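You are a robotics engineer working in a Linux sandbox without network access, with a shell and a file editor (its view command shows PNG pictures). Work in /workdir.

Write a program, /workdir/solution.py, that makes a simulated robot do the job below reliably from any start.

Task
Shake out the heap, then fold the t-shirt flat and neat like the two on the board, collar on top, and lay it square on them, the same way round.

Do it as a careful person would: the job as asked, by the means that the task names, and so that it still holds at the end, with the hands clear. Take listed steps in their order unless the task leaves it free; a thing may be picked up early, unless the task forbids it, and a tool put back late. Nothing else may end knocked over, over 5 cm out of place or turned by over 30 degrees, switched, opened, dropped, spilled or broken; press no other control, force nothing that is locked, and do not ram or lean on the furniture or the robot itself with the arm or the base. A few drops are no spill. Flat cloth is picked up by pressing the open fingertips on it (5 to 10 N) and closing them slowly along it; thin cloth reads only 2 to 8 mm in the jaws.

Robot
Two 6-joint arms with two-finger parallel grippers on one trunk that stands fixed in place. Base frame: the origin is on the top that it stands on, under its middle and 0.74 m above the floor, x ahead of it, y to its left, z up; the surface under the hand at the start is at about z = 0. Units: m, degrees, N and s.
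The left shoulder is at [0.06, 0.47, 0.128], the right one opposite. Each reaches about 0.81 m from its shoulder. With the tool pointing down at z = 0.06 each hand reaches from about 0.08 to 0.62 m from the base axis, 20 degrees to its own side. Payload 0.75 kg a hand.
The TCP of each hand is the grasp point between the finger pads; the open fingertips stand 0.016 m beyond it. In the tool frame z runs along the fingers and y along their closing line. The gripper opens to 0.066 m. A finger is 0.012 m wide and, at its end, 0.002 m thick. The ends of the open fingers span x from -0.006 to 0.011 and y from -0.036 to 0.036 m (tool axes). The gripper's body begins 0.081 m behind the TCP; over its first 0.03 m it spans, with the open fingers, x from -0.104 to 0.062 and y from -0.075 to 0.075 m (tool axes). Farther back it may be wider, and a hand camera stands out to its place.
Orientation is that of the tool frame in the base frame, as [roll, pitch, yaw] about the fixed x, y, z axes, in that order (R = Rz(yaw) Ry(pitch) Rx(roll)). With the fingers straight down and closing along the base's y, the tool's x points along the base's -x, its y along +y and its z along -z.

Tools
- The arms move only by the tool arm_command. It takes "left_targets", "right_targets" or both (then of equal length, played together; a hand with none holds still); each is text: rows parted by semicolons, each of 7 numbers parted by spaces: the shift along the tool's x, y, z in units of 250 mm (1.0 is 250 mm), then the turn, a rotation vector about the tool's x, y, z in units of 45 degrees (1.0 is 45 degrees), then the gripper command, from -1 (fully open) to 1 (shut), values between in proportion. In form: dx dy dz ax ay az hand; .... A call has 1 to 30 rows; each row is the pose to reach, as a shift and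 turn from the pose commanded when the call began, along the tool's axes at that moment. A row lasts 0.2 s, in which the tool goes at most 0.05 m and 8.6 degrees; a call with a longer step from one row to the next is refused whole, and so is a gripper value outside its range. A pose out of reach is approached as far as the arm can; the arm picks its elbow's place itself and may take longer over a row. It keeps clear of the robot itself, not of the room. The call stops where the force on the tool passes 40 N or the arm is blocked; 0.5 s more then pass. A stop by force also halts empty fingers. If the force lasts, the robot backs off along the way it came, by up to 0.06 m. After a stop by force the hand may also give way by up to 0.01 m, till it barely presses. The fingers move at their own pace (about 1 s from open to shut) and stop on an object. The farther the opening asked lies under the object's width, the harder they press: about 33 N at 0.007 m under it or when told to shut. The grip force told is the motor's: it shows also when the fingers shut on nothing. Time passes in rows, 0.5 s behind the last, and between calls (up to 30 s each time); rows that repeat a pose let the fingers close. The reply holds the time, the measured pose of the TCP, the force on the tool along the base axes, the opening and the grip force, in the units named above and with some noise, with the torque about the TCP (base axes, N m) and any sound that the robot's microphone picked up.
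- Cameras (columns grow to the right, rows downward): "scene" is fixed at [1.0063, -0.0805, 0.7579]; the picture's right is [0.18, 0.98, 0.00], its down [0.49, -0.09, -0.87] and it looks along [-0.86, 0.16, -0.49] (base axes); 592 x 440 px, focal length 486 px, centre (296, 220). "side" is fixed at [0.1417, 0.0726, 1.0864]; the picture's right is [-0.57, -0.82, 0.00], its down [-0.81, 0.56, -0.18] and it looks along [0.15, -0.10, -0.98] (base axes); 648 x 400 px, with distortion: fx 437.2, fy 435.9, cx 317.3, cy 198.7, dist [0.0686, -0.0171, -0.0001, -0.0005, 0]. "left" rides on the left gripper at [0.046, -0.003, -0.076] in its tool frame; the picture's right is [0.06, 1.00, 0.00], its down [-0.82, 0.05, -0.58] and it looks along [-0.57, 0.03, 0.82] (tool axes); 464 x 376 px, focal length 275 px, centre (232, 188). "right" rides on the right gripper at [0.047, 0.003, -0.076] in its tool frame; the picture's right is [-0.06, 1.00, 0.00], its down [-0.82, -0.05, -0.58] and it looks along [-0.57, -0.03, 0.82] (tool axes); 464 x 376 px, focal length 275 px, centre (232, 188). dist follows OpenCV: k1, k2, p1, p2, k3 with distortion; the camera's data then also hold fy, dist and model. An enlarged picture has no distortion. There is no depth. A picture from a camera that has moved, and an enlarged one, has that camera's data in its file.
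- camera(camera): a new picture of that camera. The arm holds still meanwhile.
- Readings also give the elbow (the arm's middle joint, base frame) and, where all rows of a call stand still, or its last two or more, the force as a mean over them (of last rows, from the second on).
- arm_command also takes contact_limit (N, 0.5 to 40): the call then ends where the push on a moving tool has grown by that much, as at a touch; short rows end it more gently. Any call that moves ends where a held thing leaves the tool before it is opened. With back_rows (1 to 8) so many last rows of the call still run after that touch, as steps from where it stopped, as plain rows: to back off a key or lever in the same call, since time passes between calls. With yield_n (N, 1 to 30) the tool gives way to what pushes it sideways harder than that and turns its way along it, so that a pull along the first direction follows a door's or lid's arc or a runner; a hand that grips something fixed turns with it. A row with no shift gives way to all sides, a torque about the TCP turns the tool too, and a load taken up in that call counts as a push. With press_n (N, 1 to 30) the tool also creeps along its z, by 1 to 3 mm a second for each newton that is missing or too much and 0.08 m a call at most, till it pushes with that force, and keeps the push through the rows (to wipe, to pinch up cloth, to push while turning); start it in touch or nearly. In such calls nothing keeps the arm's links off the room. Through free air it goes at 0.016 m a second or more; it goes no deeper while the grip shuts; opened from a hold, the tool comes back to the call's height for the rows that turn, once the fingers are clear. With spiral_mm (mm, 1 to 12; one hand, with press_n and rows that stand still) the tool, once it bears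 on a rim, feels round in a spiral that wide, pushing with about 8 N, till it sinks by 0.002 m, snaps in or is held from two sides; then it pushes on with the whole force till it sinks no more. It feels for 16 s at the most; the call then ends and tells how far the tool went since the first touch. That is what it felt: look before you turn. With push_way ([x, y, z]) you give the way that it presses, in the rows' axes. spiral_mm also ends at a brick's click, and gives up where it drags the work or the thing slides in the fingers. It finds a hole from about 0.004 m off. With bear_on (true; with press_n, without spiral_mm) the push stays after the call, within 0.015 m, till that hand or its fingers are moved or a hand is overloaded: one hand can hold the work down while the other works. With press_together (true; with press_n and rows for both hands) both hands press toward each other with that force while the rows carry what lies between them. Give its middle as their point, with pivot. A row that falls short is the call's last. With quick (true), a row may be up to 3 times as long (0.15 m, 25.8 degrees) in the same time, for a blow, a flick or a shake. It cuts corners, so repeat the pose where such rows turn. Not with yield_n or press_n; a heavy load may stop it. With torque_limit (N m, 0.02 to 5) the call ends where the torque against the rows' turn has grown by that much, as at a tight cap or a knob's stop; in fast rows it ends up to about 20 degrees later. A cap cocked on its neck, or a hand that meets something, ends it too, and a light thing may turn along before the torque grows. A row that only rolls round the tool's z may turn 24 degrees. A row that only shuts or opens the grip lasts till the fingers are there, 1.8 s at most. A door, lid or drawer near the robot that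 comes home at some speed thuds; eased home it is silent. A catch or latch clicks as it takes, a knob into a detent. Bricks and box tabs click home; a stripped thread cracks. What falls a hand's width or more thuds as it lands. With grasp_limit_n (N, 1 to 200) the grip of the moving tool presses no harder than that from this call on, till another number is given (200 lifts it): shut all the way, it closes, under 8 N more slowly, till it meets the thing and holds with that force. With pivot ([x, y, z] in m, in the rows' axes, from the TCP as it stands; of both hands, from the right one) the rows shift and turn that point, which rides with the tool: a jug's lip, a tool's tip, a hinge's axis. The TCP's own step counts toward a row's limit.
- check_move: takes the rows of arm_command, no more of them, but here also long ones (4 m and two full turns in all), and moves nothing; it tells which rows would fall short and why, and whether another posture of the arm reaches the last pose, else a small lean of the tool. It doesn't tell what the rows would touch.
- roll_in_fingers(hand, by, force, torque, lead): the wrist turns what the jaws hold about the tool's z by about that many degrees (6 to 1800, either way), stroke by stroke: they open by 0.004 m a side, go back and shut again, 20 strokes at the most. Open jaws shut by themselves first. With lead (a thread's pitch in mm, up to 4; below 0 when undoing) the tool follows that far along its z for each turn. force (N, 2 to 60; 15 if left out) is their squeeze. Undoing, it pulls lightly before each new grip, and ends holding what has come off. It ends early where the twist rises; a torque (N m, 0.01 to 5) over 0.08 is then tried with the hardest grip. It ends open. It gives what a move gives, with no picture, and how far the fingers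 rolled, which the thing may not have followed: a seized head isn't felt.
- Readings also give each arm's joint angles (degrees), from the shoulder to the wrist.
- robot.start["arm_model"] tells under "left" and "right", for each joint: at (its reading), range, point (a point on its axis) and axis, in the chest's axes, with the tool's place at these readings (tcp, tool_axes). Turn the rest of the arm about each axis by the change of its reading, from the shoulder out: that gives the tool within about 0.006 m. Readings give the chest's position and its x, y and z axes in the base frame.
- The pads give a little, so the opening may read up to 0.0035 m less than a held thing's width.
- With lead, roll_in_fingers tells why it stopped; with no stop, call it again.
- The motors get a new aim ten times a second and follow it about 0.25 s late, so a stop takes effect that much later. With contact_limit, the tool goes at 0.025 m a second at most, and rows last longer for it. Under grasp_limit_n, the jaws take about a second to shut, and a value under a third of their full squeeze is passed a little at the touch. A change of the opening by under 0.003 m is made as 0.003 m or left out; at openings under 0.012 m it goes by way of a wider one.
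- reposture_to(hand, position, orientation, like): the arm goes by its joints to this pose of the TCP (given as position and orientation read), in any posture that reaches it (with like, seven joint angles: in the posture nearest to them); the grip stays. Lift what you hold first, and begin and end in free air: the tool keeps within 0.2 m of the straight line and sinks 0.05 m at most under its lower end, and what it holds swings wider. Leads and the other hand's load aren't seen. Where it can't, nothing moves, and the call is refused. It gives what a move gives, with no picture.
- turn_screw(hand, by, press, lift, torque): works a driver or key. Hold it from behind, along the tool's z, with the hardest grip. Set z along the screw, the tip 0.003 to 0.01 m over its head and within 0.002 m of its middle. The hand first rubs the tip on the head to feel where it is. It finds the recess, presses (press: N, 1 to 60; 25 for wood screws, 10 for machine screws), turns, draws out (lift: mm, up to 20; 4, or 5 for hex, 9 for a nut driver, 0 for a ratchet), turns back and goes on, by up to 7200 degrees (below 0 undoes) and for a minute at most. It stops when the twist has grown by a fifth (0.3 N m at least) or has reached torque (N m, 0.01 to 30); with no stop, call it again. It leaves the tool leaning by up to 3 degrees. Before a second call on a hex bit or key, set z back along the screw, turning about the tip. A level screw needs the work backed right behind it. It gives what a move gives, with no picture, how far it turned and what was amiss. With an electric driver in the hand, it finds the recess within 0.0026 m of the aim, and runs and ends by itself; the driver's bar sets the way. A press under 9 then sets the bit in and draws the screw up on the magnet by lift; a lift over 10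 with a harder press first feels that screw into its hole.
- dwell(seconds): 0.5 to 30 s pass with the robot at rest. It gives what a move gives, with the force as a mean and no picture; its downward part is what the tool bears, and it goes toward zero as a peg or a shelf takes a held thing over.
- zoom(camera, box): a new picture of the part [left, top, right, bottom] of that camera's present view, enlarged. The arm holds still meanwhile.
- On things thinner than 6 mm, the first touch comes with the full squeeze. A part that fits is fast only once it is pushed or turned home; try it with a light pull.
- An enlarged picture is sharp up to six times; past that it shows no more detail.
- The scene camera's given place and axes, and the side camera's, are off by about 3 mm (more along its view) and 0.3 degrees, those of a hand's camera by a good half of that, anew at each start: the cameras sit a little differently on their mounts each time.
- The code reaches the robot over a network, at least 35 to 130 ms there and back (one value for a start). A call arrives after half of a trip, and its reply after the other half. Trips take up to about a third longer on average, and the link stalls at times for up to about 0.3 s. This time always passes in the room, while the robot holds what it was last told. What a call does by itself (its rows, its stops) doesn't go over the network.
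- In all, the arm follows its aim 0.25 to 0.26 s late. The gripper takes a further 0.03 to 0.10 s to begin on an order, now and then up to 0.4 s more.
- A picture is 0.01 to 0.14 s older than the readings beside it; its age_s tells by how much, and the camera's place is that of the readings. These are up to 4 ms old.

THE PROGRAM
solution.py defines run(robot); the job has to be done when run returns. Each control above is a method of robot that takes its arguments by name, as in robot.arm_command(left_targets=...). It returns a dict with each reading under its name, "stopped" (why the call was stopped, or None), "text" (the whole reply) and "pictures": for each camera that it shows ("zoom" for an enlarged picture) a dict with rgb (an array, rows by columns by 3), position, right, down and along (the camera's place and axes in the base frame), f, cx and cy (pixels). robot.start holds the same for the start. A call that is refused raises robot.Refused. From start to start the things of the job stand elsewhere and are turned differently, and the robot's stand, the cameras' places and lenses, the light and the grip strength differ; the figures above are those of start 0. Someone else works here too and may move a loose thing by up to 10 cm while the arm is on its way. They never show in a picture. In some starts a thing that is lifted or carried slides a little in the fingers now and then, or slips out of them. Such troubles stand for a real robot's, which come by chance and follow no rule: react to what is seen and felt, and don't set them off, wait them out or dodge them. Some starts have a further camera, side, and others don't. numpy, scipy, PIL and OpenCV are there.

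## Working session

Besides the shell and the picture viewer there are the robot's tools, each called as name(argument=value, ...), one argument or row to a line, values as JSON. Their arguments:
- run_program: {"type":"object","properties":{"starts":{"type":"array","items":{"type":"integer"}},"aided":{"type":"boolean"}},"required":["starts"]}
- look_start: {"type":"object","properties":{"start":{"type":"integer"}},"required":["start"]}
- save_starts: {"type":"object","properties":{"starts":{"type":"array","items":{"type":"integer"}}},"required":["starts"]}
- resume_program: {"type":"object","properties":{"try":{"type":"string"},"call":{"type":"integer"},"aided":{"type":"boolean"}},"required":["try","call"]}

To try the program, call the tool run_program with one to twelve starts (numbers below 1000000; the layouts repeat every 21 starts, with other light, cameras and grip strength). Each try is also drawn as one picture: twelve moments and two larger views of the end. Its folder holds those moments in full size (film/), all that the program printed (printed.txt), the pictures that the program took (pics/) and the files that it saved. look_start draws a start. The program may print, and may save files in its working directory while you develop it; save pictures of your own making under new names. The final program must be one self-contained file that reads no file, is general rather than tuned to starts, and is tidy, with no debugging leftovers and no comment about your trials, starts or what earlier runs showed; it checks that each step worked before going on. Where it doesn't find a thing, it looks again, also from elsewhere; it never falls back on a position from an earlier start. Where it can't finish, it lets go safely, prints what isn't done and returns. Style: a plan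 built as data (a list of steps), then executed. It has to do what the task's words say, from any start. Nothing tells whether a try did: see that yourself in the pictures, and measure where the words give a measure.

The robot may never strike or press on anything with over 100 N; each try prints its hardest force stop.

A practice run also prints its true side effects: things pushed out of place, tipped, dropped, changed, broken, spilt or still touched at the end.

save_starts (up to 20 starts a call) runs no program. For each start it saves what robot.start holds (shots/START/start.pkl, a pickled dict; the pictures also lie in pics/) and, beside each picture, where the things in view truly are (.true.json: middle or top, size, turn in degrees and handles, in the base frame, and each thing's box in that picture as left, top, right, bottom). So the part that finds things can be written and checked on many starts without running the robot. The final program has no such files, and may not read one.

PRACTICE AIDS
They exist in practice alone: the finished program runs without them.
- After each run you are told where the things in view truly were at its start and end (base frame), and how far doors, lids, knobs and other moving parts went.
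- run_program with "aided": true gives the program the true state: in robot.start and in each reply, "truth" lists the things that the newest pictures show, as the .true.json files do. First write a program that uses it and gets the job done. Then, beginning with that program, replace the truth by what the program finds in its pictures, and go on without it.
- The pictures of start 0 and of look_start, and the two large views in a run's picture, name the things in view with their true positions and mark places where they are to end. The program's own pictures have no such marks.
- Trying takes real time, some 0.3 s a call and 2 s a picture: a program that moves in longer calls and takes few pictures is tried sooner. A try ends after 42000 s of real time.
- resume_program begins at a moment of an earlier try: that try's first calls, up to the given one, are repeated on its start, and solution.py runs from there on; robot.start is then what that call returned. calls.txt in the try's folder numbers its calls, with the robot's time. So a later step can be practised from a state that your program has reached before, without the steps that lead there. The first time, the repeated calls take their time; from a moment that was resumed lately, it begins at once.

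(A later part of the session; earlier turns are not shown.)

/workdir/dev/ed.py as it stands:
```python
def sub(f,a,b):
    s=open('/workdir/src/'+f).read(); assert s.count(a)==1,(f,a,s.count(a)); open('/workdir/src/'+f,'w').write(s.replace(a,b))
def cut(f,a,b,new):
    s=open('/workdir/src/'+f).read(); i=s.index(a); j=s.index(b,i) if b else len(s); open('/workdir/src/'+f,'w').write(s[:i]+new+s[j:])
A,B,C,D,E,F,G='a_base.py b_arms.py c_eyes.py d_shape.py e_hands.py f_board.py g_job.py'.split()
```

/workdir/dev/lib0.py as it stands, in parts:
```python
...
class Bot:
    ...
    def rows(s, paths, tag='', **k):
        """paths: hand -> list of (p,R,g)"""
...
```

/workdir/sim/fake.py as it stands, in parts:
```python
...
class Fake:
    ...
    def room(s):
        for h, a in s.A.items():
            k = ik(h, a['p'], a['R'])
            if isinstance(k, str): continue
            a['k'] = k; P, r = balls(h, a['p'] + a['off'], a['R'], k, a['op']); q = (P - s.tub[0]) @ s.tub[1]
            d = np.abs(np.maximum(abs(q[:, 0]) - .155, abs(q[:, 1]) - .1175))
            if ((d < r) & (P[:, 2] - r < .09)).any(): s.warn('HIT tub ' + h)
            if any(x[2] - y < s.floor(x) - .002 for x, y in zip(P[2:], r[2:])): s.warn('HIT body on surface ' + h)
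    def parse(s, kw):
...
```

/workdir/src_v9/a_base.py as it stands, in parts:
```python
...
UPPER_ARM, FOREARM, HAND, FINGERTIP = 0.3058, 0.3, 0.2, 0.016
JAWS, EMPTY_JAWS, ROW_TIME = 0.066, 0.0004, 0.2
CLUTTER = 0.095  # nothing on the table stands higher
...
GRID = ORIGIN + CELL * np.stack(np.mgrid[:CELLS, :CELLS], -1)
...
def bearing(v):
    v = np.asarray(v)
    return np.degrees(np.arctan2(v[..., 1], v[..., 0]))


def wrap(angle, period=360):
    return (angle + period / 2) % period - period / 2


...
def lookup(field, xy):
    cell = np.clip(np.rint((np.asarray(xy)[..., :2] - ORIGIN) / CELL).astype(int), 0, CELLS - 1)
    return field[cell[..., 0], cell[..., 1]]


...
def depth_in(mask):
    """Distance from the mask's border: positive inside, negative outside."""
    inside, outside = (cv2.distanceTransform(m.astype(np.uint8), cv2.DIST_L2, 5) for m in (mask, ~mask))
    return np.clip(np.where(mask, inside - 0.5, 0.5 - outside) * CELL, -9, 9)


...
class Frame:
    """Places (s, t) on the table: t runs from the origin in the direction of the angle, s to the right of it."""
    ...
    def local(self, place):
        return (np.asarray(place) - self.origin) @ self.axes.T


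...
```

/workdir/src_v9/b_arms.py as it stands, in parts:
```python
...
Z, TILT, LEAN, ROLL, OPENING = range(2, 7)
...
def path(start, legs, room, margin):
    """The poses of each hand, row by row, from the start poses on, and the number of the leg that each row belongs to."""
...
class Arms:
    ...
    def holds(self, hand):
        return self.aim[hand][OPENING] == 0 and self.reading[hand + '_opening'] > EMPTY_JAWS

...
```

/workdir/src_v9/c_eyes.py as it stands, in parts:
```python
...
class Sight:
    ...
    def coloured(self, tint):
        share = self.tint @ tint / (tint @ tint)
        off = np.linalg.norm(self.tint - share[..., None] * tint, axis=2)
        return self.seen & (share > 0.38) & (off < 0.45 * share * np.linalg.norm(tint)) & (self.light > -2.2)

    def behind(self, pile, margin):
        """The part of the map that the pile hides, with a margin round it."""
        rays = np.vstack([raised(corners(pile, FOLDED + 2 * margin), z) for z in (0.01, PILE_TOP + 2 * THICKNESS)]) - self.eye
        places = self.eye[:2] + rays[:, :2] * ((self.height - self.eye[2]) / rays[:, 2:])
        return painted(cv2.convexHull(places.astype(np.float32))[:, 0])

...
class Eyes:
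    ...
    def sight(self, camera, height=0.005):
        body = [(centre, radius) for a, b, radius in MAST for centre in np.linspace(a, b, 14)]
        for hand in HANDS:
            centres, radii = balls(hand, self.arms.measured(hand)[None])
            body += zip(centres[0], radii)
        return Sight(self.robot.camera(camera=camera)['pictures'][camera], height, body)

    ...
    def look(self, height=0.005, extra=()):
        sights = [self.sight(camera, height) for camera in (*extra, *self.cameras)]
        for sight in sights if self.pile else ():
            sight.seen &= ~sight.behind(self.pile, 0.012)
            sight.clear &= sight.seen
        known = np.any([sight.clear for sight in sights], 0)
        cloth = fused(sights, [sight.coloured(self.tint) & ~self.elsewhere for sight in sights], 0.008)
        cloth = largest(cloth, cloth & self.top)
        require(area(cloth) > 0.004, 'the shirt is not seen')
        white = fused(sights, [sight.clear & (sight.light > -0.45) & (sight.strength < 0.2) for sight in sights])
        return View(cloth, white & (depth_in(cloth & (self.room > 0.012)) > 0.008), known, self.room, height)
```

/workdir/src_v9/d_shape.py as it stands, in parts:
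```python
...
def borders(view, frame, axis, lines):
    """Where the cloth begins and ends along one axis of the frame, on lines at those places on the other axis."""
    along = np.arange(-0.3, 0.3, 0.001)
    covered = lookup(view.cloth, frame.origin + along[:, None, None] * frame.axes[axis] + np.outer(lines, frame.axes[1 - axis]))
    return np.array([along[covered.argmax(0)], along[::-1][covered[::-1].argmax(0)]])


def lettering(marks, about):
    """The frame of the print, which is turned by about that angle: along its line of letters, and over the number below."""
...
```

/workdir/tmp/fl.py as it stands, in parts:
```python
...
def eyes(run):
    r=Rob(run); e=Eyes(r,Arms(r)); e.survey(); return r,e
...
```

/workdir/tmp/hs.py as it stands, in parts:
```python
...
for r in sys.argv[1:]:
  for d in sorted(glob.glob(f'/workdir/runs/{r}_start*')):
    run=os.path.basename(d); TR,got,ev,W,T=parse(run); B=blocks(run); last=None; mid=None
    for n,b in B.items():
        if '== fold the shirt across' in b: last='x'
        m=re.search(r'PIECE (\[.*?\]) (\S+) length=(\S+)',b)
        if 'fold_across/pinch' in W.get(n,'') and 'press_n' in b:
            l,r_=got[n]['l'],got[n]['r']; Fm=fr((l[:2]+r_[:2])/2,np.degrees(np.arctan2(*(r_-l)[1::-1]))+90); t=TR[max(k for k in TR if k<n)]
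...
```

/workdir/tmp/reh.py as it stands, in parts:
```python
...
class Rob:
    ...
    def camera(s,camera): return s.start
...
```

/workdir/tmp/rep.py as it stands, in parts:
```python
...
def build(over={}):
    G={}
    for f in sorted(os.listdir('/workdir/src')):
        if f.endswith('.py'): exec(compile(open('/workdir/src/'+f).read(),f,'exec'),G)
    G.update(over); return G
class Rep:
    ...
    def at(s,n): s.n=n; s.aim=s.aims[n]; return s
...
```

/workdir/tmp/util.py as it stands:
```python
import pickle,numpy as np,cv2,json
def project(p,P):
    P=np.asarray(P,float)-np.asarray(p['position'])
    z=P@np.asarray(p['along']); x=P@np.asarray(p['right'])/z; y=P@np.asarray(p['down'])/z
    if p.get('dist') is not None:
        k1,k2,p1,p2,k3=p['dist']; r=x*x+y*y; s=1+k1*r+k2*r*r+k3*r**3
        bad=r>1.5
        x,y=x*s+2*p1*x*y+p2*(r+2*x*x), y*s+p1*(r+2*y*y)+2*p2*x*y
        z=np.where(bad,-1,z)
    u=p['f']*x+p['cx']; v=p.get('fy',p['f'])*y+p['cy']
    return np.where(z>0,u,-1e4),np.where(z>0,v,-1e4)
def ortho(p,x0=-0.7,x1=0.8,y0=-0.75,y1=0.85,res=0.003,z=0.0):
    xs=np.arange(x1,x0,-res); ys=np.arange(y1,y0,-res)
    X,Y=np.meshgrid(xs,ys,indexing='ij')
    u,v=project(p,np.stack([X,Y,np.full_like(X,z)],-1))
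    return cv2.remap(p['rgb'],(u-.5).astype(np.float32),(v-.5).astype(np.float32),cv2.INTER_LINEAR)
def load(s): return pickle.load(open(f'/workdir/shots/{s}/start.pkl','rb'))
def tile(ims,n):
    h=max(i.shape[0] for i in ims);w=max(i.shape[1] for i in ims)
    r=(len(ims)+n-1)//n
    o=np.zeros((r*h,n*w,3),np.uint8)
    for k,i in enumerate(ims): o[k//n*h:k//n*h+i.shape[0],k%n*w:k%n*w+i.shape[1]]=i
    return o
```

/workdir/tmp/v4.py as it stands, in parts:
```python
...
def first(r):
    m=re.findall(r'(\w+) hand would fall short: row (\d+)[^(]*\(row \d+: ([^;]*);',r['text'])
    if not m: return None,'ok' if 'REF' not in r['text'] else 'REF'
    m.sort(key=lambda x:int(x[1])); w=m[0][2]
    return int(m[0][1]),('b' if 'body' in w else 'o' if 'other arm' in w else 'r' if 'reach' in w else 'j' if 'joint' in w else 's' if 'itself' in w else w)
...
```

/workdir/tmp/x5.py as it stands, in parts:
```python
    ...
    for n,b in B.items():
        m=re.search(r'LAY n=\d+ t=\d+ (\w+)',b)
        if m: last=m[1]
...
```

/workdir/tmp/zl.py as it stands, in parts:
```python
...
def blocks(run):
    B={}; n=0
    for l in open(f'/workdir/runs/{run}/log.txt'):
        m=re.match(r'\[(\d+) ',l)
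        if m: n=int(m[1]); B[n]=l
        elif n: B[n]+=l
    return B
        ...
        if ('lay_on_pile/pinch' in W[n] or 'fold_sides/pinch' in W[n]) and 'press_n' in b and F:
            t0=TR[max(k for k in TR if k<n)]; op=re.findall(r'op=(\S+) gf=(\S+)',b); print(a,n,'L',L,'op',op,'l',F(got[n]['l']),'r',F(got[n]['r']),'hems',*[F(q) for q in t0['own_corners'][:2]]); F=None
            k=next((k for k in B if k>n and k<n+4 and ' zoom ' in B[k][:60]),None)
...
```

```bash
cd /workdir/tmp; sed -n 12,40p v.py | cut -c1-260; python v.py 027/127:77,84,87,89,133,140,143,145 cams=side,zscene px=330 n=4 w=.7 c=.28,.1
```

```text
    for f in sorted(glob.glob(f'/workdir/runs/{run}/my*.png')):
        n,cam=os.path.basename(f)[2:-4].split('_'); out.append((int(n),cam,*W.get(int(n),('',0)),f))
    return out
def top(f,c,w,px,z=.005): return ortho(pic(f),c[0]-w/2,c[0]+w/2,c[1]-w/2,c[1]+w/2,w/px,z)[:px,:px]
def crop(f,P,w,px):
    p=pic(f); P=np.array(P); u,v=project(p,P[None]); h=p['f']*w/2/np.linalg.norm(np.array(p['position'])-P)
    return cv2.warpAffine(p['rgb'],np.array([[px/2/h,0,px/2-u[0]*px/2/h],[0,px/2/h,px/2-v[0]*px/2/h]]),(px,px),flags=cv2.INTER_CUBIC)
def fit(a,px):
    k=px/max(a.shape[:2]); a=cv2.resize(a,None,fx=k,fy=k,interpolation=cv2.INTER_AREA); o=np.zeros((px,px,3),'u1'); o[:a.shape[0],:a.shape[1]]=a[:px,:px]; return o
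if __name__=='__main__':
    kw=dict(px=220,n=8,w=.7,c=(.15,.08),z=.005,g=.8,raw=0,row=1); ims=[]; cams=None
    for a in sys.argv[1:]:
        if a.startswith('cams='): cams=a[5:].split(',')
        elif '=' in a: k,v=a.split('='); kw[k]=eval(v)
    px=kw['px']
    for a in [a for a in sys.argv[1:] if '=' not in a]:
        r,*ns=a.split(':'); r=r.replace('/','_start'); want=set(); exact=set()
        for x in (ns[0].split(',') if ns else ['0-999']):
            if '-' in x: lo,hi=map(int,x.split('-')); want|=set(range(lo,hi+1))
            else: exact.add(int(x))
        C=calls(r)
        for i,(n,cam,where,t,f) in enumerate(C):
            if n not in exact:
                if n not in want: continue
                if cams:
                    if ('snap' if cam=='scene' and 'snap' in where else cam) not in cams or 'has_moved' in where: continue
                elif 'has_moved' in where or (cam=='scene' and 'snap' not in where): continue
            if cam=='side' and not kw['raw']:
                im=top(f,kw['c'],kw['w'],px,kw['z'])
8
```

View /workdir/tmp/o.png

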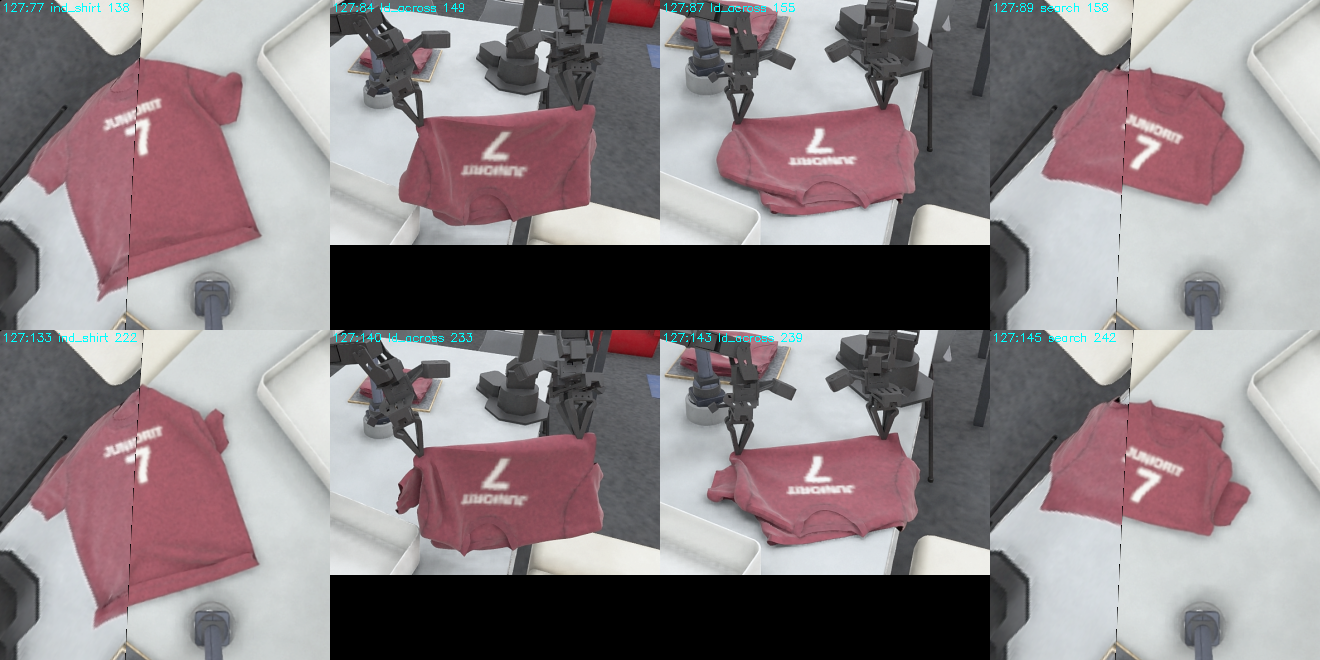

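```bash
cd /workdir/tmp; cat > xs.py <<'EOF'
"""xs.py RUN..: cross folds: direction estimates relative to the one used, and the resulting skew"""
from rep import *
from zl import blocks,parse
import pickle
G=build(); globals().update({k:G[k] for k in G if k[0]!='_' and k not in ('np','cv2','project')})
out=[]
for r in sys.argv[1:]:
  for d in sorted(glob.glob(f'/workdir/runs/{r}_start*')):
    run=os.path.basename(d); B=blocks(run); TR,got,ev,W,T=parse(run); R=None
    for n,b in B.items():
        if 'fold_across/pinch/' in W.get(n,'').replace('pinch/pinch','fold_across/pinch') and 0: pass
        if '== fold the shirt across' not in b: continue
        e=next((k for k in B if k>n and '== ' in B[k]),None)
        if e is None or '== check the cross' not in B[e]: continue
        sh=[(k,m) for k in B if n<=k<=e for m in re.finditer(r'SHIRT n=(\d+) o=(\[.*?\]) a=(\S+) up=True.*open=True',B[k])]
        pin=next((k for k in B if n<k<=e and 'press_n' in B[k]),None); e2=next((k for k in B if k>e and 'BORDERS' in B[k]),None)
        if not sh or pin is None or e2 is None or e2>e+6: continue
        R=R or Rep(G,run); k,m=sh[-1]; v=R.at(k-1).eyes.look(); F=Frame(eval(m[2]),float(m[3])); v2=R.at(e2-1).eyes.look(.008)
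        out.append(dict(run=run,n=k,v=(np.packbits(v.cloth),np.packbits(v.marks)),v2=(np.packbits(v2.cloth),np.packbits(v2.marks)),room=R.eyes.room.astype('f2'),shirt=(F.origin,F.angle),pin=(got[pin]['l'],got[pin]['r']),t0=TR[max(q for q in TR if q<pin)],t1=TR[max(q for q in TR if q<=e2)],lay=[x for q in B if q<n for x in re.findall(r'LAY n=\d+ t=\d+ (\w+)',B[q])][-1:]))
pickle.dump(out,open('xs.pkl','wb')); print(len(out))
EOF
time python xs.py 019 023 026 027
cat > xs2.py <<'EOF'
from rep import *
import pickle
G=build(); globals().update({k:G[k] for k in G if k[0]!='_' and k not in ('np','cv2','project')})
D=pickle.load(open('xs.pkl','rb')); U=lambda b:np.unpackbits(b).reshape(480,480)>0; rows=[]
for d in D:
    v=type('V',(),dict(cloth=U(d['v'][0]),marks=U(d['v'][1]))); v2=type('V',(),dict(cloth=U(d['v2'][0]),marks=U(d['v2'][1])))
    if v2.marks.sum()<300: continue
    l,r=d['pin']; used=bearing(r[:2]-l[:2])+90; sh=Frame(*d['shirt']); name=lettering(GRID[v.marks],sh.angle); F=Frame((l[:2]+r[:2])/2,used)
    ts=np.arange(-.16,.03,.01); far,near=borders(v,F,0,ts); sl=lambda x,y:np.degrees(np.arctan(np.median([(y[i]-y[j])/(x[i]-x[j]) for i in range(len(x)) for j in range(i)])))
    ss=np.arange(-.11,.111,.01); hem=sl(ss,borders(v,F,1,ss)[0])
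    n2=lettering(GRID[v2.marks],-30); lines=np.arange(-.05,.111,.01); skew=np.degrees(np.polyfit(lines,borders(v2,n2,1,lines)[0],1)[0])
    t=d['t0']; hm=np.mean(t['own_corners'][:2],0)[:2]; tr=wrap(bearing(np.array(t['neck'][:2])-hm)-used); th=wrap(bearing(np.subtract(*t['own_corners'][:2])[:2])+90-used,180)
    t1=d['t1']; P=Frame(n2.origin,n2.angle+skew); hc=P.local(np.array(t1['own_corners'])[:2,:2]); 
    row=[wrap(name.angle-used),wrap(sh.angle-used),-sl(ts,far),-sl(ts,near),hem,tr,th,skew,hc[:,0].mean()*1000]; rows.append(row)
    print(d['run'][1:].replace('_start','/'),d['n'],*d['lay'],'name shirt far near hem | tr th | skew hems',np.round(row).astype(int).tolist(),'room@letters',round(float(lookup(d['room'],GRID[v.marks]).min())*1000))
X=np.array(rows); y=X[:,7]
for nm,e in dict(name=X[:,0],shirt=X[:,1],sides=X[:,2:4].mean(1),hem=X[:,4],tr=X[:,5],th=X[:,6],med=np.median([X[:,0],X[:,2:4].mean(1),X[:,4]],0),med2=np.median([X[:,0],X[:,1],X[:,4]],0),mean=(X[:,0]+X[:,1])/2,mean3=(X[:,0]+X[:,1]+X[:,4])/3).items(): print(nm,'resid',np.round([(y+e).mean(),(y+e).std(),np.corrcoef(y,e)[0,1]],2))
print(y.mean(),y.std())
EOF
python xs2.py | sed 's/name shirt far near hem | tr th | skew hems//'
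```

```text
56
19/65 223 hem  [0, -4, -2, 0, 0, -3, 3, 4, -19] room@letters 100
19/67 89 left  [1, 1, 0, 4, 6, -1, -2, 3, -12] room@letters 31
19/69 69 left  [0, 3, 1, 12, 4, 0, -2, -22, 40] room@letters 116
19/70 57 left  [1, -3, 0, -6, 3, 1, 6, -1, -15] room@letters 143
19/70 259 left  [2, -2, 1, -5, 13, -4, 15, 2, 10] room@letters 134
19/71 53 hem  [-1, -10, -5, -3, -3, -7, -8, 3, -6] room@letters 81
19/71 340 hem  [0, -4, 0, 5, 2, -2, 0, 1, 7] room@letters 83
19/72 122 hem  [0, -6, 0, -3, -3, -1, -5, 0, 26] room@letters 51
19/72 331 hem  [-1, -1, 0, -2, 1, -4, 1, 0, 14] room@letters 100
19/74 53 hem  [-1, -5, -1, -2, 1, -4, 1, -1, 41] room@letters 72
19/74 286 hem  [0, -5, -5, -3, -2, -6, 1, 3, 34] room@letters 60
19/74 460 hem  [-1, -8, -4, -5, -4, -6, -1, 1, 25] room@letters 53
19/77 52 hem  [-1, -9, -5, -9, -9, -4, -12, 2, -29] room@letters 32
19/78 52 hem  [0, -1, 0, 0, -3, -2, -4, 1, -11] room@letters 50
19/78 270 left  [1, -1, -2, -6, -3, -4, -3, 1, -7] room@letters 161
19/80 88 left  [1, -1, 0, 2, 0, -1, -2, 0, -1] room@letters 87
19/81 60 hem  [0, -12, -11, -3, -9, -3, -7, 5, 29] room@letters 85
19/81 228 left  [1, 2, -7, 3, 1, 0, 4, -1, 34] room@letters 128
23/100 57 left  [1, -3, -2, -7, 8, -6, 5, 1, 13] room@letters 140
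23/100 272 hem  [-1, -3, 1, -1, 0, -1, 3, 1, 30] room@letters 64
23/101 122 left  [1, -4, -4, -5, 1, 1, -1, 0, -4] room@letters 97
23/102 155 left  [2, 8, 9, 10, 6, 7, 4, -5, 42] room@letters 96
23/103 162 hem  [0, -7, -4, -2, -6, 0, -4, -2, 15] room@letters 42
23/85 78 hem  [-1, 0, -1, 0, -1, -4, 3, 0, 11] room@letters 50
23/86 57 hem  [0, -4, -3, -4, 4, -6, 1, 4, -22] room@letters 102
23/89 96 left  [1, -5, -1, -3, 0, -3, 0, 3, 24] room@letters 104
23/93 127 hem  [0, -11, -3, 4, 0, 4, -8, -5, 1] room@letters 54
23/94 87 hem  [1, -5, 4, 1, 3, 0, 5, -1, 17] room@letters 69
23/96 64 left  [1, -4, -2, -3, -1, 0, 1, 2, 11] room@letters 80
23/97 115 left  [1, 0, 0, 6, 2, 0, 1, 0, 1] room@letters 153
23/99 64 left  [1, 1, 7, -3, 8, 3, 9, 3, -14] room@letters 138
26/105 81 left  [1, -3, -4, -7, 3, -9, 1, -2, -7] room@letters 137
26/108 52 hem  [-1, -7, -4, -5, -4, -5, -4, 3, -7] room@letters 53
26/108 252 hem  [-1, -1, -2, -1, -4, -2, -3, 0, 21] room@letters 50
26/109 89 hem  [0, 0, 3, 11, 13, 1, 16, -5, 23] room@letters 99
26/111 63 left  [1, -1, 0, 0, 0, -3, -3, -6, 24] room@letters 125
26/112 99 hem  [0, -7, -4, -6, -4, -2, -3, 1, 24] room@letters 37
26/113 85 left  [1, -3, -1, -5, 8, -6, 12, -1, 8] room@letters 146
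26/115 59 hem  [-1, -13, -7, -7, -5, -8, 2, 5, -3] room@letters 72
26/116 125 left  [1, -5, -6, -4, -6, -2, -6, -1, -21] room@letters 114
26/118 57 left  [0, 2, -1, 1, 7, -4, 4, 0, 16] room@letters 169
26/119 52 hem  [0, -5, -3, -3, -3, -5, -3, 3, -28] room@letters 64
26/122 139 hem  [0, -2, 0, 2, 0, -2, 3, 0, -1] room@letters 58
26/125 86 left  [2, -2, -8, -4, -2, -6, 3, 5, 3] room@letters 118
27/126 95 left  [1, 0, -3, 0, 0, -1, -2, 2, -19] room@letters 90
27/127 78 hem  [-1, -6, -4, -6, -9, -7, -9, 12, 1] room@letters 36
27/127 134 hem  [-1, -1, -6, -6, -9, -7, -7, 12, 0] room@letters 32
27/127 189 hem  [0, 0, -5, -6, -7, -8, -7, 12, -6] room@letters 30
27/127 251 hem  [-1, -2, -5, -5, -9, -4, -15, 10, 7] room@letters 25
27/129 91 left  [1, -3, 1, -3, -2, 0, -7, 1, -11] room@letters 42
27/131 80 left  [1, -3, 2, -3, 2, 0, -2, -4, 8] room@letters 144
27/132 66 hem  [0, -5, -1, -3, -1, -1, 0, 4, 1] room@letters 65
27/140 53 hem  [-1, -4, 0, -4, -2, -2, 0, 1, -9] room@letters 67
27/143 154 hem  [-1, -9, -7, -1, -6, -6, -5, 1, 8] room@letters 71
27/144 137 hem  [-1, -2, 5, 4, 6, 3, 10, -3, 14] room@letters 46
27/145 106 left  [1, -2, -1, -4, -1, -2, 0, -3, 0] room@letters 94
name resid [ 1.08  4.77 -0.27]
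shirt resid [-2.4   5.33 -0.28]
sides resid [-0.84  3.96 -0.6 ]
hem resid [ 0.65  5.13 -0.47]
tr resid [-1.67  4.29 -0.51]
th resid [ 0.54  6.45 -0.3 ]
med resid [ 0.08  3.9  -0.61]
med2 resid [-0.21  4.58 -0.4 ]
mean resid [-0.66  4.74 -0.3 ]
mean3 resid [-0.22  4.43 -0.45]
0.912800408909395 4.925206221707868
real	0m21.692s
user	0m20.670s
sys	0m1.067s
```

```bash
cd /workdir/tmp; cat > al.py <<'EOF'
from rep import *
import pickle,time
G=build(); globals().update({k:G[k] for k in G if k[0]!='_' and k not in ('np','cv2','project')})
D=pickle.load(open('xs.pkl','rb')); last=None
for d in D[31:]:
    if d['run']!=last: R=Rep(G,d['run']); last=d['run']
    R.at(d['n']-1); a,b=[R.eyes.sight(c) for c in ('side','scene')]; t=time.time()
    m=[s.coloured(R.eyes.tint)&~R.eyes.elsewhere for s in (a,b)]; ov=depth_in(a.clear&b.clear&(R.eyes.room>0))>.016
    cost=lambda sh:((np.roll(m[1],sh,(0,1))^m[0])&ov).sum()+np.dot(sh,sh)/2
    sh=min(itertools.product(range(-8,9),repeat=2),key=cost)
    print(d['run'],d['n'],np.array(sh)*2.5,cost((0,0)),cost(sh),'side sees',round((m[1]&a.clear).sum()/m[1].sum(),2),round(time.time()-t,2))
EOF
python al.py
```

```text
026_start105 81 [-10. -10.] 652.0 140.0 side sees 0.45 0.04
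026_start108 52 [0.  2.5] 589.0 403.5 side sees 1.0 0.04
026_start108 252 [0.  2.5] 459.0 267.5 side sees 1.0 0.04
026_start109 89 [0. 5.] 201.0 133.0 side sees 0.99 0.04
026_start111 63 [-10.   -2.5] 1378.0 521.5 side sees 1.0 0.04
026_start112 99 [-2.5 -2.5] 664.0 332.0 side sees 1.0 0.04
026_start113 85 [ 5.  -2.5] 1069.0 674.5 side sees 0.99 0.04
026_start115 59 [ 0.  -2.5] 963.0 706.5 side sees 0.97 0.04
026_start116 125 [-5. 10.] 1090.0 420.0 side sees 1.0 0.04
026_start118 57 [-2.5  0. ] 1283.0 1254.5 side sees 0.99 0.04
026_start119 52 [-12.5  -5. ] 1706.0 448.5 side sees 1.0 0.04
026_start122 139 [-5.   2.5] 1009.0 717.5 side sees 0.98 0.04
026_start125 86 [-5. 10.] 389.0 128.0 side sees 0.99 0.04
027_start126 95 [-5.   2.5] 1650.0 1280.5 side sees 0.99 0.04
027_start127 78 [10.  -2.5] 856.0 198.5 side sees 0.61 0.04
027_start127 134 [12.5 -2.5] 908.0 293.0 side sees 0.6 0.04
027_start127 189 [12.5 -2.5] 1071.0 352.0 side sees 0.62 0.04
027_start127 251 [10.  -2.5] 805.0 191.5 side sees 0.59 0.04
027_start129 91 [0. 0.] 224.0 224.0 side sees 0.99 0.04
027_start131 80 [-10.   0.] 99.0 54.0 side sees 0.38 0.04
027_start132 66 [-2.5 10. ] 1199.0 364.5 side sees 1.0 0.04
027_start140 53 [-2.5  5. ] 1261.0 732.5 side sees 0.99 0.04
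027_start143 154 [7.5 0. ] 1389.0 657.5 side sees 0.98 0.05
027_start144 137 [-7.5  0. ] 1036.0 367.5 side sees 1.0 0.04
027_start145 106 [5.  2.5] 785.0 355.5 side sees 0.97 0.04
```

```bash
cd /workdir; cat > tmp/e3.py <<'EOF'
from ed import *
sub(C,"    def behind(self, pile, margin):",'''    def align(self, first, tint, table):
        """No camera sits quite where it is said to: shift the map till its cloth lies on that of the first camera."""
        def mismatch(shift):
            return ((np.roll(own, shift, (0, 1)) ^ wanted) & overlap).sum() + np.dot(shift, shift) / 2

        own, wanted, overlap = self.coloured(tint), first.coloured(tint), depth_in(self.clear & first.clear & table) > 0.016
        best = min(itertools.product(range(-6, 7), repeat=2), key=mismatch)
        fields = self.seen, self.clear, self.light, self.tint, self.strength
        self.seen, self.clear, self.light, self.tint, self.strength = (np.roll(field, best, (0, 1)) for field in fields)

    def behind(self, pile, margin):''')
sub(C,"""        known = np.any([sight.clear for sight in sights], 0)
""","""        for sight in sights[1:]:
            sight.align(sights[0], self.tint, self.room > 0)
        known = np.any([sight.clear for sight in sights], 0)
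""")
sub(B,"return self.aim[hand][OPENING] == 0 and self.reading[hand + '_opening'] > EMPTY_JAWS","return self.aim[hand][OPENING] == 0 and EMPTY_JAWS < self.reading[hand + '_opening'] < FULL_JAWS")
sub(A,"JAWS, EMPTY_JAWS, ROW_TIME = 0.066, 0.0004, 0.2","JAWS, EMPTY_JAWS, FULL_JAWS, ROW_TIME = 0.066, 0.0004, 0.03, 0.2")
EOF
PYTHONPATH=dev python tmp/e3.py; cd tmp; python xs.py 019 023 026 027; sed -i 's/    if v2.marks.sum()<300: continue/    if v2.marks.sum()<300 or d["run"]=="019_start69": continue/' xs2.py; python xs2.py | sed 's/name shirt far near hem | tr th | skew hems//' | grep "127\|/105\|/131\|resid\|^[0-9.]* [0-9.]*$"; grep -h "op=" ../runs/02[67]_start*/log.txt | grep -o "op=[0-9.]* gf=[0-9.]*" | awk -F'[= ]' '$4>3{print int($2*500)*2}' | sort -n | uniq -c | tr '\n' ' '
```

```text
56
23/93 127 hem  [0, -11, -3, 4, 0, 4, -8, -5, 2] room@letters 53
26/105 81 left  [0, -3, -5, -7, 3, -9, 1, 1, -13] room@letters 137
27/127 78 hem  [-7, -6, -5, -6, -9, -7, -9, 8, -4] room@letters 30
27/127 134 hem  [-8, -1, -6, -6, -9, -7, -7, 8, -4] room@letters 25
27/127 189 hem  [-8, 0, -4, -6, -7, -8, -7, 8, -9] room@letters 23
27/127 251 hem  [-5, -2, -5, -5, -9, -4, -15, 7, 3] room@letters 22
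27/131 80 left  [4, -3, 2, -3, 3, 0, -2, 0, 14] room@letters 149
name resid [ 0.94  2.57 -0.58]
shirt resid [-2.21  4.24 -0.25]
sides resid [-0.66  2.82 -0.61]
hem resid [ 0.85  4.39 -0.51]
tr resid [-1.42  2.79 -0.61]
th resid [ 0.87  5.49 -0.41]
med resid [ 0.18  2.55 -0.67]
med2 resid [-0.28  2.76 -0.59]
mean resid [-0.64  2.81 -0.49]
mean3 resid [-0.14  2.88 -0.55]
1.2217482396171935 3.1128027505869955
    168 0    1051 2     248 4     202 6       8 8 
```

```bash
cd /workdir/tmp; head -5 dec.py | cut -c1-250; for s in 136 138; do grep "SITES\|LAY\|TROUBLE\|MIDDLE the shirt does not lie flat\|MIDDLE the front\|MIDDLE th[^e]\|MIDDLE there" ../runs/027_start$s/log.txt | cut -c1-110 | sed 's/np.float64//; s/  LAY n=//' | tr '\n' ';'; echo; echo; done; python dec.py 027 136
```

```text
"""dec.py RUN lanes[:lo:hi] : re-decide every spread step of a run with the present src/.  env OPEN=1: only those where the log had an open fit"""
from rep import *
from seq import parse,lab
import contextlib
G=build(); globals().update({k:G[k] for k in 'GRID Frame bearing distance area Shirt HANDS Trouble View wrap lookup'.split()})
  SITES [0.045, 0.072] 22 [0.175, 0.137] -59 [0.215, 0.202] -17;21 t=30 blind (0.43, 0.49);28 t=45 blind (0.43, 0.39);35 t=65 blind (0.43, 0.49);42 t=82 hem (0.297, 0.46, 1);54 t=100 right (0.398, 0.38, 1);61 t=116 blind ((0.39), 0.49);68 t=136 blind (0.43, 0.39);75 t=157 blind (0.43, 0.39);90 t=183 hem (0.257, 0.46, 1);112 t=225 right (0.398, 0.38, 1);124 t=245 right (0.378, 0.38, 1);136 t=265 blind (0.43, 0.39);143 t=286 blind (0.43, 0.39);152 t=306 hem (0.257, 0.46, 1);  TROUBLE the shirt does not come to lie flat spread:1401/soft:1679/require:60;185 t=357 blind (0.43, 0.39);192 t=377 blind (0.43, 0.39);207 t=405 blind (0.43, 0.39);  TROUBLE it takes too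 long spread:1399/soft:1679/require:60;

  SITES [0.05, 0.055] 22 [0.195, 0.145] -59 [0.215, 0.19] -20;  TROUBLE a pinch caught no cloth shake_out:1271/pick_up:1257/pinch:1235/pinch:746;36 t=54 blind (0.43, 0.39);45 t=76 hem (0.257, 0.46, 1);58 t=100 left (0.378, 0.33, -1);  TROUBLE a move fell short spread:1405/w:1648/lay:1295/w:1603/hoist:795/move:347;82 t=142 blind (0.43, 0.39);91 t=160 hem (0.257, 0.46, 1);103 t=183 hem (0.297, 0.46, 1);115 t=207 left (0.388, 0.33, -1);  MIDDLE the shirt does not lie flat;127 t=229 right (0.378, 0.38, 1);139 t=252 right (0.378, 0.38, 1);151 t=275 blind (0.43, 0.39);158 t=292 blind (0.43, 0.49);167 t=312 hem (0.257, 0.46, 1);  TROUBLE a move was stopped: stopped in row 10 (left hand): the arm was blocked (arm near the robot's body); ;202 t=367 blind (0.43, 0.49);209 t=384 blind ((0.43), 0.49);216 t=399 hem (0.297, 0.46, 1);  TROUBLE it takes too long spread:1399/soft:1679/require:60;
multiprocessing.pool.RemoteTraceback: 
"""
Traceback (most recent call last):
  File "/workdir/tmp/dec.py", line 27, in lane
    try: f,poses,_=J.by_middle(); k='MID'
                   ~~~~~~~~~~~^^
  File "g_job.py", line 189, in by_middle
  File "a_base.py", line 60, in require
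Trouble: the shirt does not lie open and face up

During handling of the above exception, another exception occurred:

Traceback (most recent call last):
  File "/workdir/tmp/dec.py", line 29, in lane
    why=str(e)[-12:]; poses,how=J.next_lay()
                                ~~~~~~~~~~^^
  File "g_job.py", line 214, in next_lay
  File "g_job.py", line 24, in cheapest_of
  File "g_job.py", line 160, in by_corners
AttributeError: 'Job' object has no attribute 'takers'
"""

The above exception was the direct cause of the following exception:

Traceback (most recent call last):
  File "/workdir/tmp/dec.py", line 46, in <module>
    with Pool(2) as p: O=p.map(lane,sys.argv[2:],1)
                         ~~~~~^^^^^^^^^^^^^^^^^^^^^
AttributeError: 'Job' object has no attribute 'takers'
```

View /workdir/tmp/o.png

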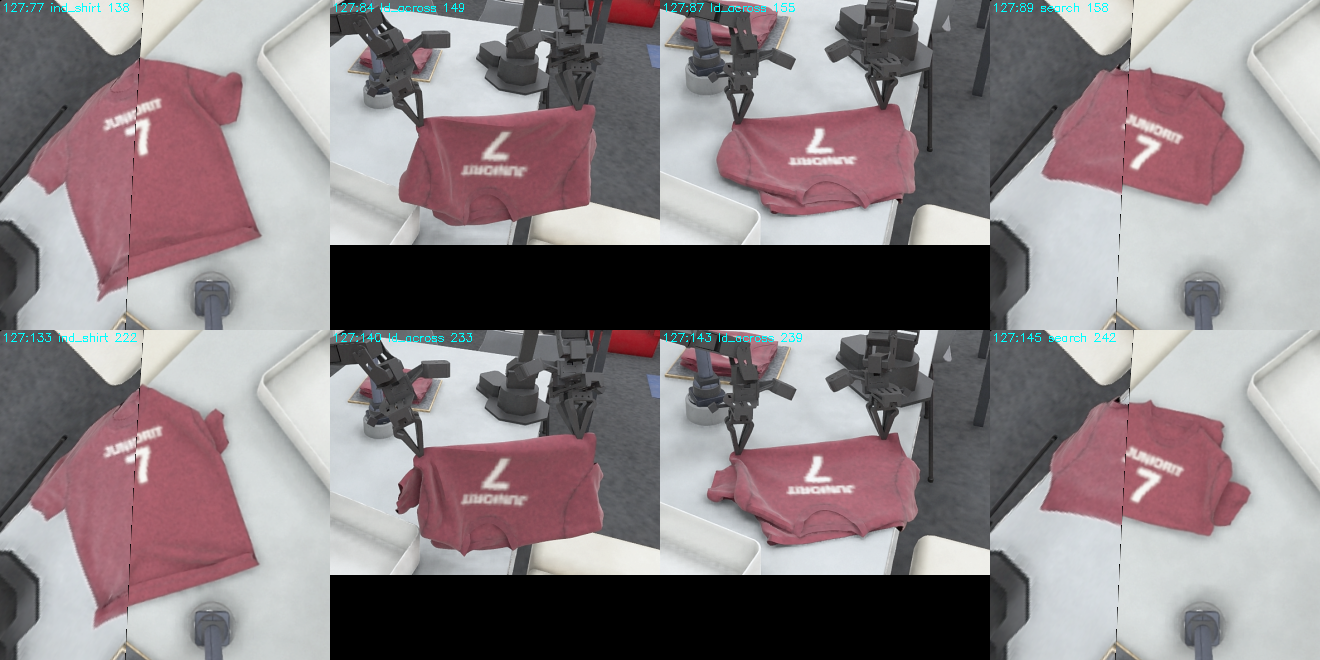

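```bash
cd /workdir/tmp; cat dec.py | cut -c1-330
```

```text
"""dec.py RUN lanes[:lo:hi] : re-decide every spread step of a run with the present src/.  env OPEN=1: only those where the log had an open fit"""
from rep import *
from seq import parse,lab
import contextlib
G=build(); globals().update({k:G[k] for k in 'GRID Frame bearing distance area Shirt HANDS Trouble View wrap lookup'.split()})
def job_for(run):
    R=Rep(G,run); J=G['Job'].__new__(G['Job']); J.eyes=R.eyes; J.arms=R; J.hands=G['Hands'](R,R.eyes); J.missed=[]
    J.sites=G['Sites'](J.eyes); J.runway,J.berth,J.pocket=J.sites.runway(),J.sites.berth(),J.sites.pocket(); return J
def lane(a):
    s,*r=a.split(':'); lo,hi=map(int,r) if r else (0,999); run=f'{RUN}_start{s}' if '/' not in s else s.replace('/','_start'); TR,got,ev,W,T=parse(run); C=calls(run); J=job_for(run); A=J.arms; out=[]; laid=[]
    for j,(n,kind) in enumerate(ev):
        nxt=ev[j+1][0] if j+1<len(ev) else 9999; laid=[] if kind=='trail' else laid+[{'far':'blind','side':'right','side-':'left'}.get(kind,kind)]
        looks=[x[0] for x in C if n<x[0]<min(nxt,n+14) and x[1]=='side' and 'find_shirt' in x[2]]
        if not looks or not lo<=looks[0]<=hi: continue
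        m=looks[0]; parked=[k for k in looks if min(A.aims[k][h][2] for h in HANDS)>.2]
        aim={h:np.r_[A.aims[m][h][:6],0 if A.aims[m][h][2]<.1 else .066] for h in HANDS}
        v1=A.at(m).eyes.look(); v2=A.at(parked[0]).eyes.look() if parked else v1; A.at(m); A.aim=aim; A.holds=lambda h:A.aim[h][6]==0
        l,r=(aim[h][:2] for h in HANDS); F=Frame((l+r)/2,bearing(r-l)+90); tail=np.sign(F.local(v1.middle)[1])
        J.unseen=None if kind=='trail' else F.local(GRID)[...,1]*tail<.02; J.expected=Frame(F.place((0,.226)),F.angle) if kind=='hem' else J.berth if kind.startswith(('side','left','right')) else None; J.laid=laid
        real=J.eyes.look; J.eyes.look=lambda *a:v1 if J.hands.holding() else v2
        def park(hands=HANDS):
            for h in hands: A.aim[h]=G['PARK'][h].copy()
        J.hands.park=park; J.find_shirt(); J.eyes.look=real; why=''; poses={}
        if os.environ.get('SHUT') and (kind=='trail' or J.shirt or parked): continue
        if os.environ.get('OPEN') and not (J.shirt or parked or kind in('hem','side','side-')): continue
        try:
            try: f,poses,_=J.by_middle(); k='MID'
            except Trouble as e:
                why=str(e)[-12:]; poses,how=J.next_lay()
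                k=f'{how[0]} {how[2]:.2f}'
        except Trouble as e: k='none'
        u=parked[0] if parked and not J.hands.holding() else m; i=next(i for i,x in enumerate(C) if x[0]==u); px=int(os.environ.get('PX',230)); c=(.19,.09); w=.74
        im=top(C[i][4],c,w,px); im=np.where(im.sum(2,keepdims=True)>0,im,top(C[i+1][4],c,w,px)); im=(255*(im/255.)**.8).astype('u1').copy(); to=lambda q:(int((c[1]+w/2-q[1])/w*px),int((c[0]+w/2-q[0])/w*px))
        g=(np.arange(px)+.5)/px*w; P=np.stack(np.meshgrid(c[0]+w/2-g,c[1]+w/2-g,indexing='ij'),-1); im[abs(lookup(J.eyes.room,P))<.002]=0
        t=TR.get(u+1) or TR[max(x for x in TR if x<=u)]
        for q,col in zip(t['own_corners']+[t['neck']],[(0,255,255),(0,120,255),(255,255,0),(255,150,0),(255,255,255)]): cv2.circle(im,to(q),2,col,-1)
        if J.shirt: cv2.polylines(im,[np.array([to(J.shirt.place(q*(sg,1))) for sg in(1,-1) for q in G['BODY'][::sg]])],True,(255,255,255),1)
        for h,p in poses.items(): cv2.circle(im,to(p),6,(0,255,0) if h=='left' else (0,0,255),2)
        cv2.putText(im,f'{s}:{m} {kind}>{k}',(2,12),0,.42,(0,90,0),2); cv2.putText(im,f'{s}:{m} {kind}>{k}',(2,12),0,.42,(0,255,0),1); cv2.putText(im,why if J.shirt else '',(2,px-5),0,.38,(0,0,255),1)
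        res=' '.join(lab(t,np.r_[poses[h][:2],.005] if h in poses else got[m][h[0]]) for h in HANDS)
        out.append((im,f'{m}:{kind}>{k}[{res}]'))
    return s,out
if __name__=='__main__':
    RUN=sys.argv[1]
    from multiprocessing import Pool
    with Pool(2) as p: O=p.map(lane,sys.argv[2:],1)
    if os.environ.get('TXT'):
        for s,o in O: print(s,*[x[1] for x in o])
    cv2.imwrite('o.png',tile([x[0] for s,o in O for x in o],int(os.environ.get('N',8)))[...,::-1])
```

```bash
cd /workdir/tmp; sed -i 's/J.missed=\[\]$/J.missed=[]; J.takers=[]/' dec.py; N=6 TXT=1 python dec.py 027 136 2>&1 | tail -3 | cut -c1-1200
```

```text
136 18:trail>blind 0.43[- N2] 25:blind>blind 0.43[h3 N2] 32:blind>blind 0.41[h1 C4] 39:blind>hem 0.30[h1 H1] 46:hem>blind 0.43[N2 H4] 58:right>blind 0.39[h3 C3] 65:blind>blind 0.43[H4 C1] 72:blind>blind 0.43[c2 C1] 79:blind>hem 0.26[H5 h3] 94:hem>right 0.40[h5 -] 116:right>left 0.39[H2 -] 128:right>blind 0.43[h4 c2] 140:blind>blind 0.43[C2 c2] 147:blind>hem 0.30[h2 H1] 156:hem>hem 0.30[h4 H3] 181:trail>blind 0.43[h4 c5] 189:blind>blind 0.43[C2 c4] 196:blind>hem 0.22[C2 -] 211:blind>hem 0.22[C3 -]
```

View /workdir/tmp/o.png

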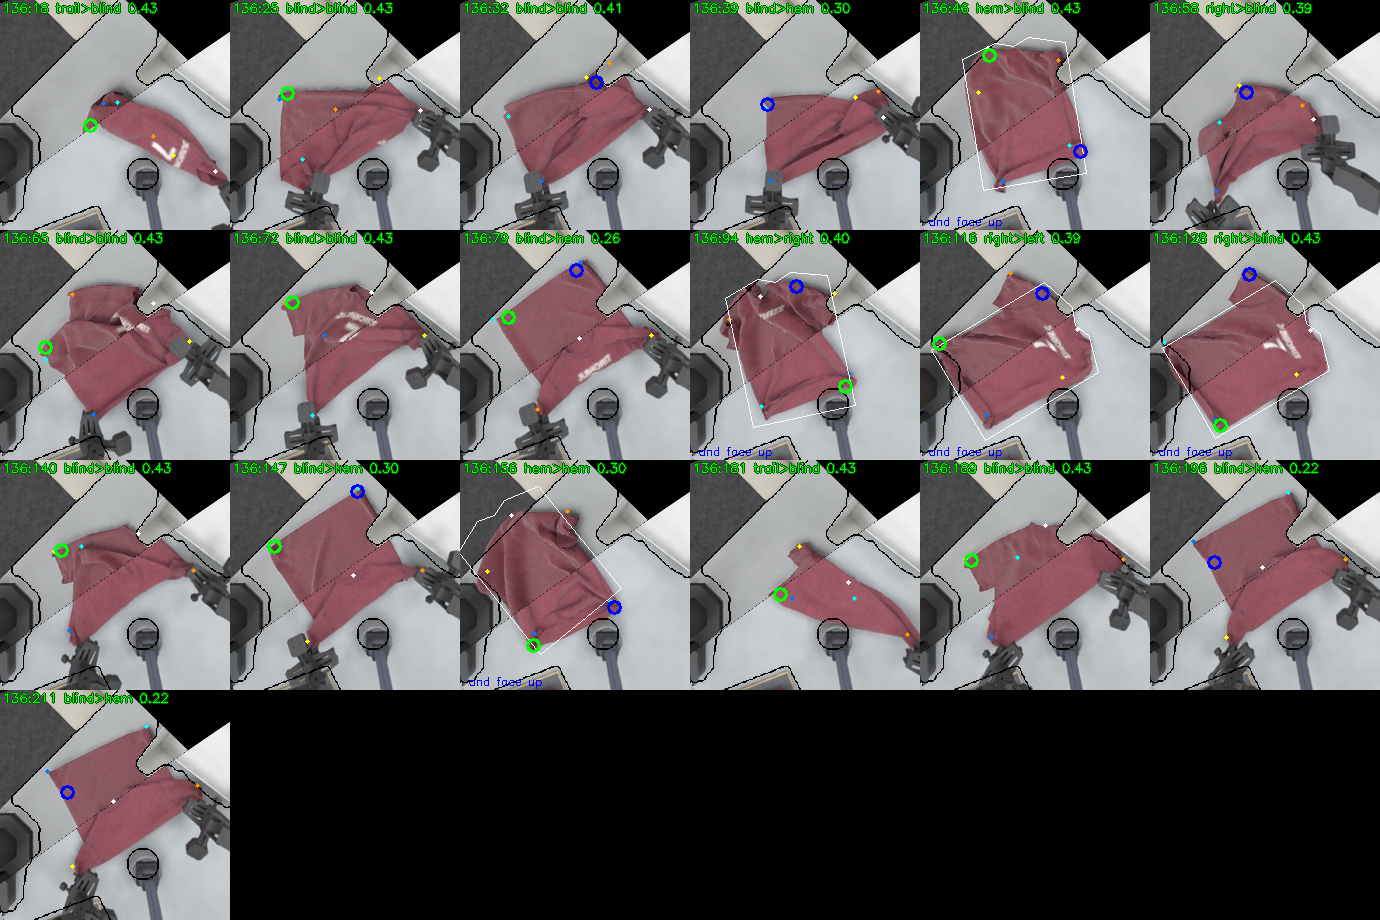

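```bash
cd /workdir/tmp; N=7 PX=200 TXT=1 python dec.py 027 138 143 2>&1 | tail -3 | cut -c1-1200; grep "LAY\|TROUBLE" ../runs/027_start143/log.txt | cut -c1-60 | sed 's/np.float64//; s/  LAY n=//' | tr '\n' ';'
```

```text
138 33:trail>blind 0.43[C1 c1] 40:blind>hem 0.26[h2 H5] 49:hem>left 0.38[- c2] 79:trail>blind 0.43[C3 c2] 86:blind>hem 0.26[h2 H6] 95:hem>hem 0.30[h2 H3] 107:hem>left 0.39[H2 c5] 119:left->left 0.38[H2 -] 131:right>right 0.38[h1 C2] 143:right>blind 0.43[h0 c2] 155:blind>blind 0.43[h1 N5] 162:blind>hem 0.26[h2 H6] 171:hem>left 0.38[- c2] 198:trail>blind 0.43[h2 c6] 206:blind>blind 0.43[C2 c4] 213:blind>hem 0.30[C1 h2] 220:hem>blind 0.43[c6 h4]
143 20:trail>blind 0.37[h2 N5] 27:blind>hem 0.30[H3 h4] 34:hem>left 0.40[H6 N1] 46:left->left 0.38[- -] 58:hem>right 0.40[- N5] 71:right>blind 0.41[h5 C3] 78:blind>blind 0.39[c7 N3] 85:blind>blind 0.35[- N2] 92:blind>blind 0.39[N7 -] 99:blind>hem 0.30[c2 -] 106:hem>hem 0.30[C2 -] 113:hem>blind 0.43[C2 c1] 120:blind>hem 0.30[h3 H2] 127:hem>hem 0.22[C1 c6] 134:hem>blind 0.40[C1 H2] 141:blind>hem 0.30[H2 h2] 148:hem>MID[- -]
23 t=37 blind ((0.4), 0.49);30 t=56 hem (0.297, 0.46, 1);42 t=78 left (0.398, 0.33, -1);54 t=100 hem (0.297, 0.46, 1);67 t=123 right (0.398, 0.38, 1);74 t=137 blind ((0.4), 0.49);81 t=152 blind ((0.39), 0.49);88 t=168 blind ((0.25), 0.49);95 t=183 blind ((0.39), 0.49);102 t=203 hem (0.297, 0.46, 1);109 t=218 hem (0.297, 0.46, 1);116 t=232 blind (0.43, 0.49);123 t=248 hem (0.21699999999999997, 0.46, 1);130 t=267 hem (0.21699999999999997, 0.46, 1);137 t=285 blind ((0.3), 0.49);144 t=305 hem (0.297, 0.46, 1);
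```

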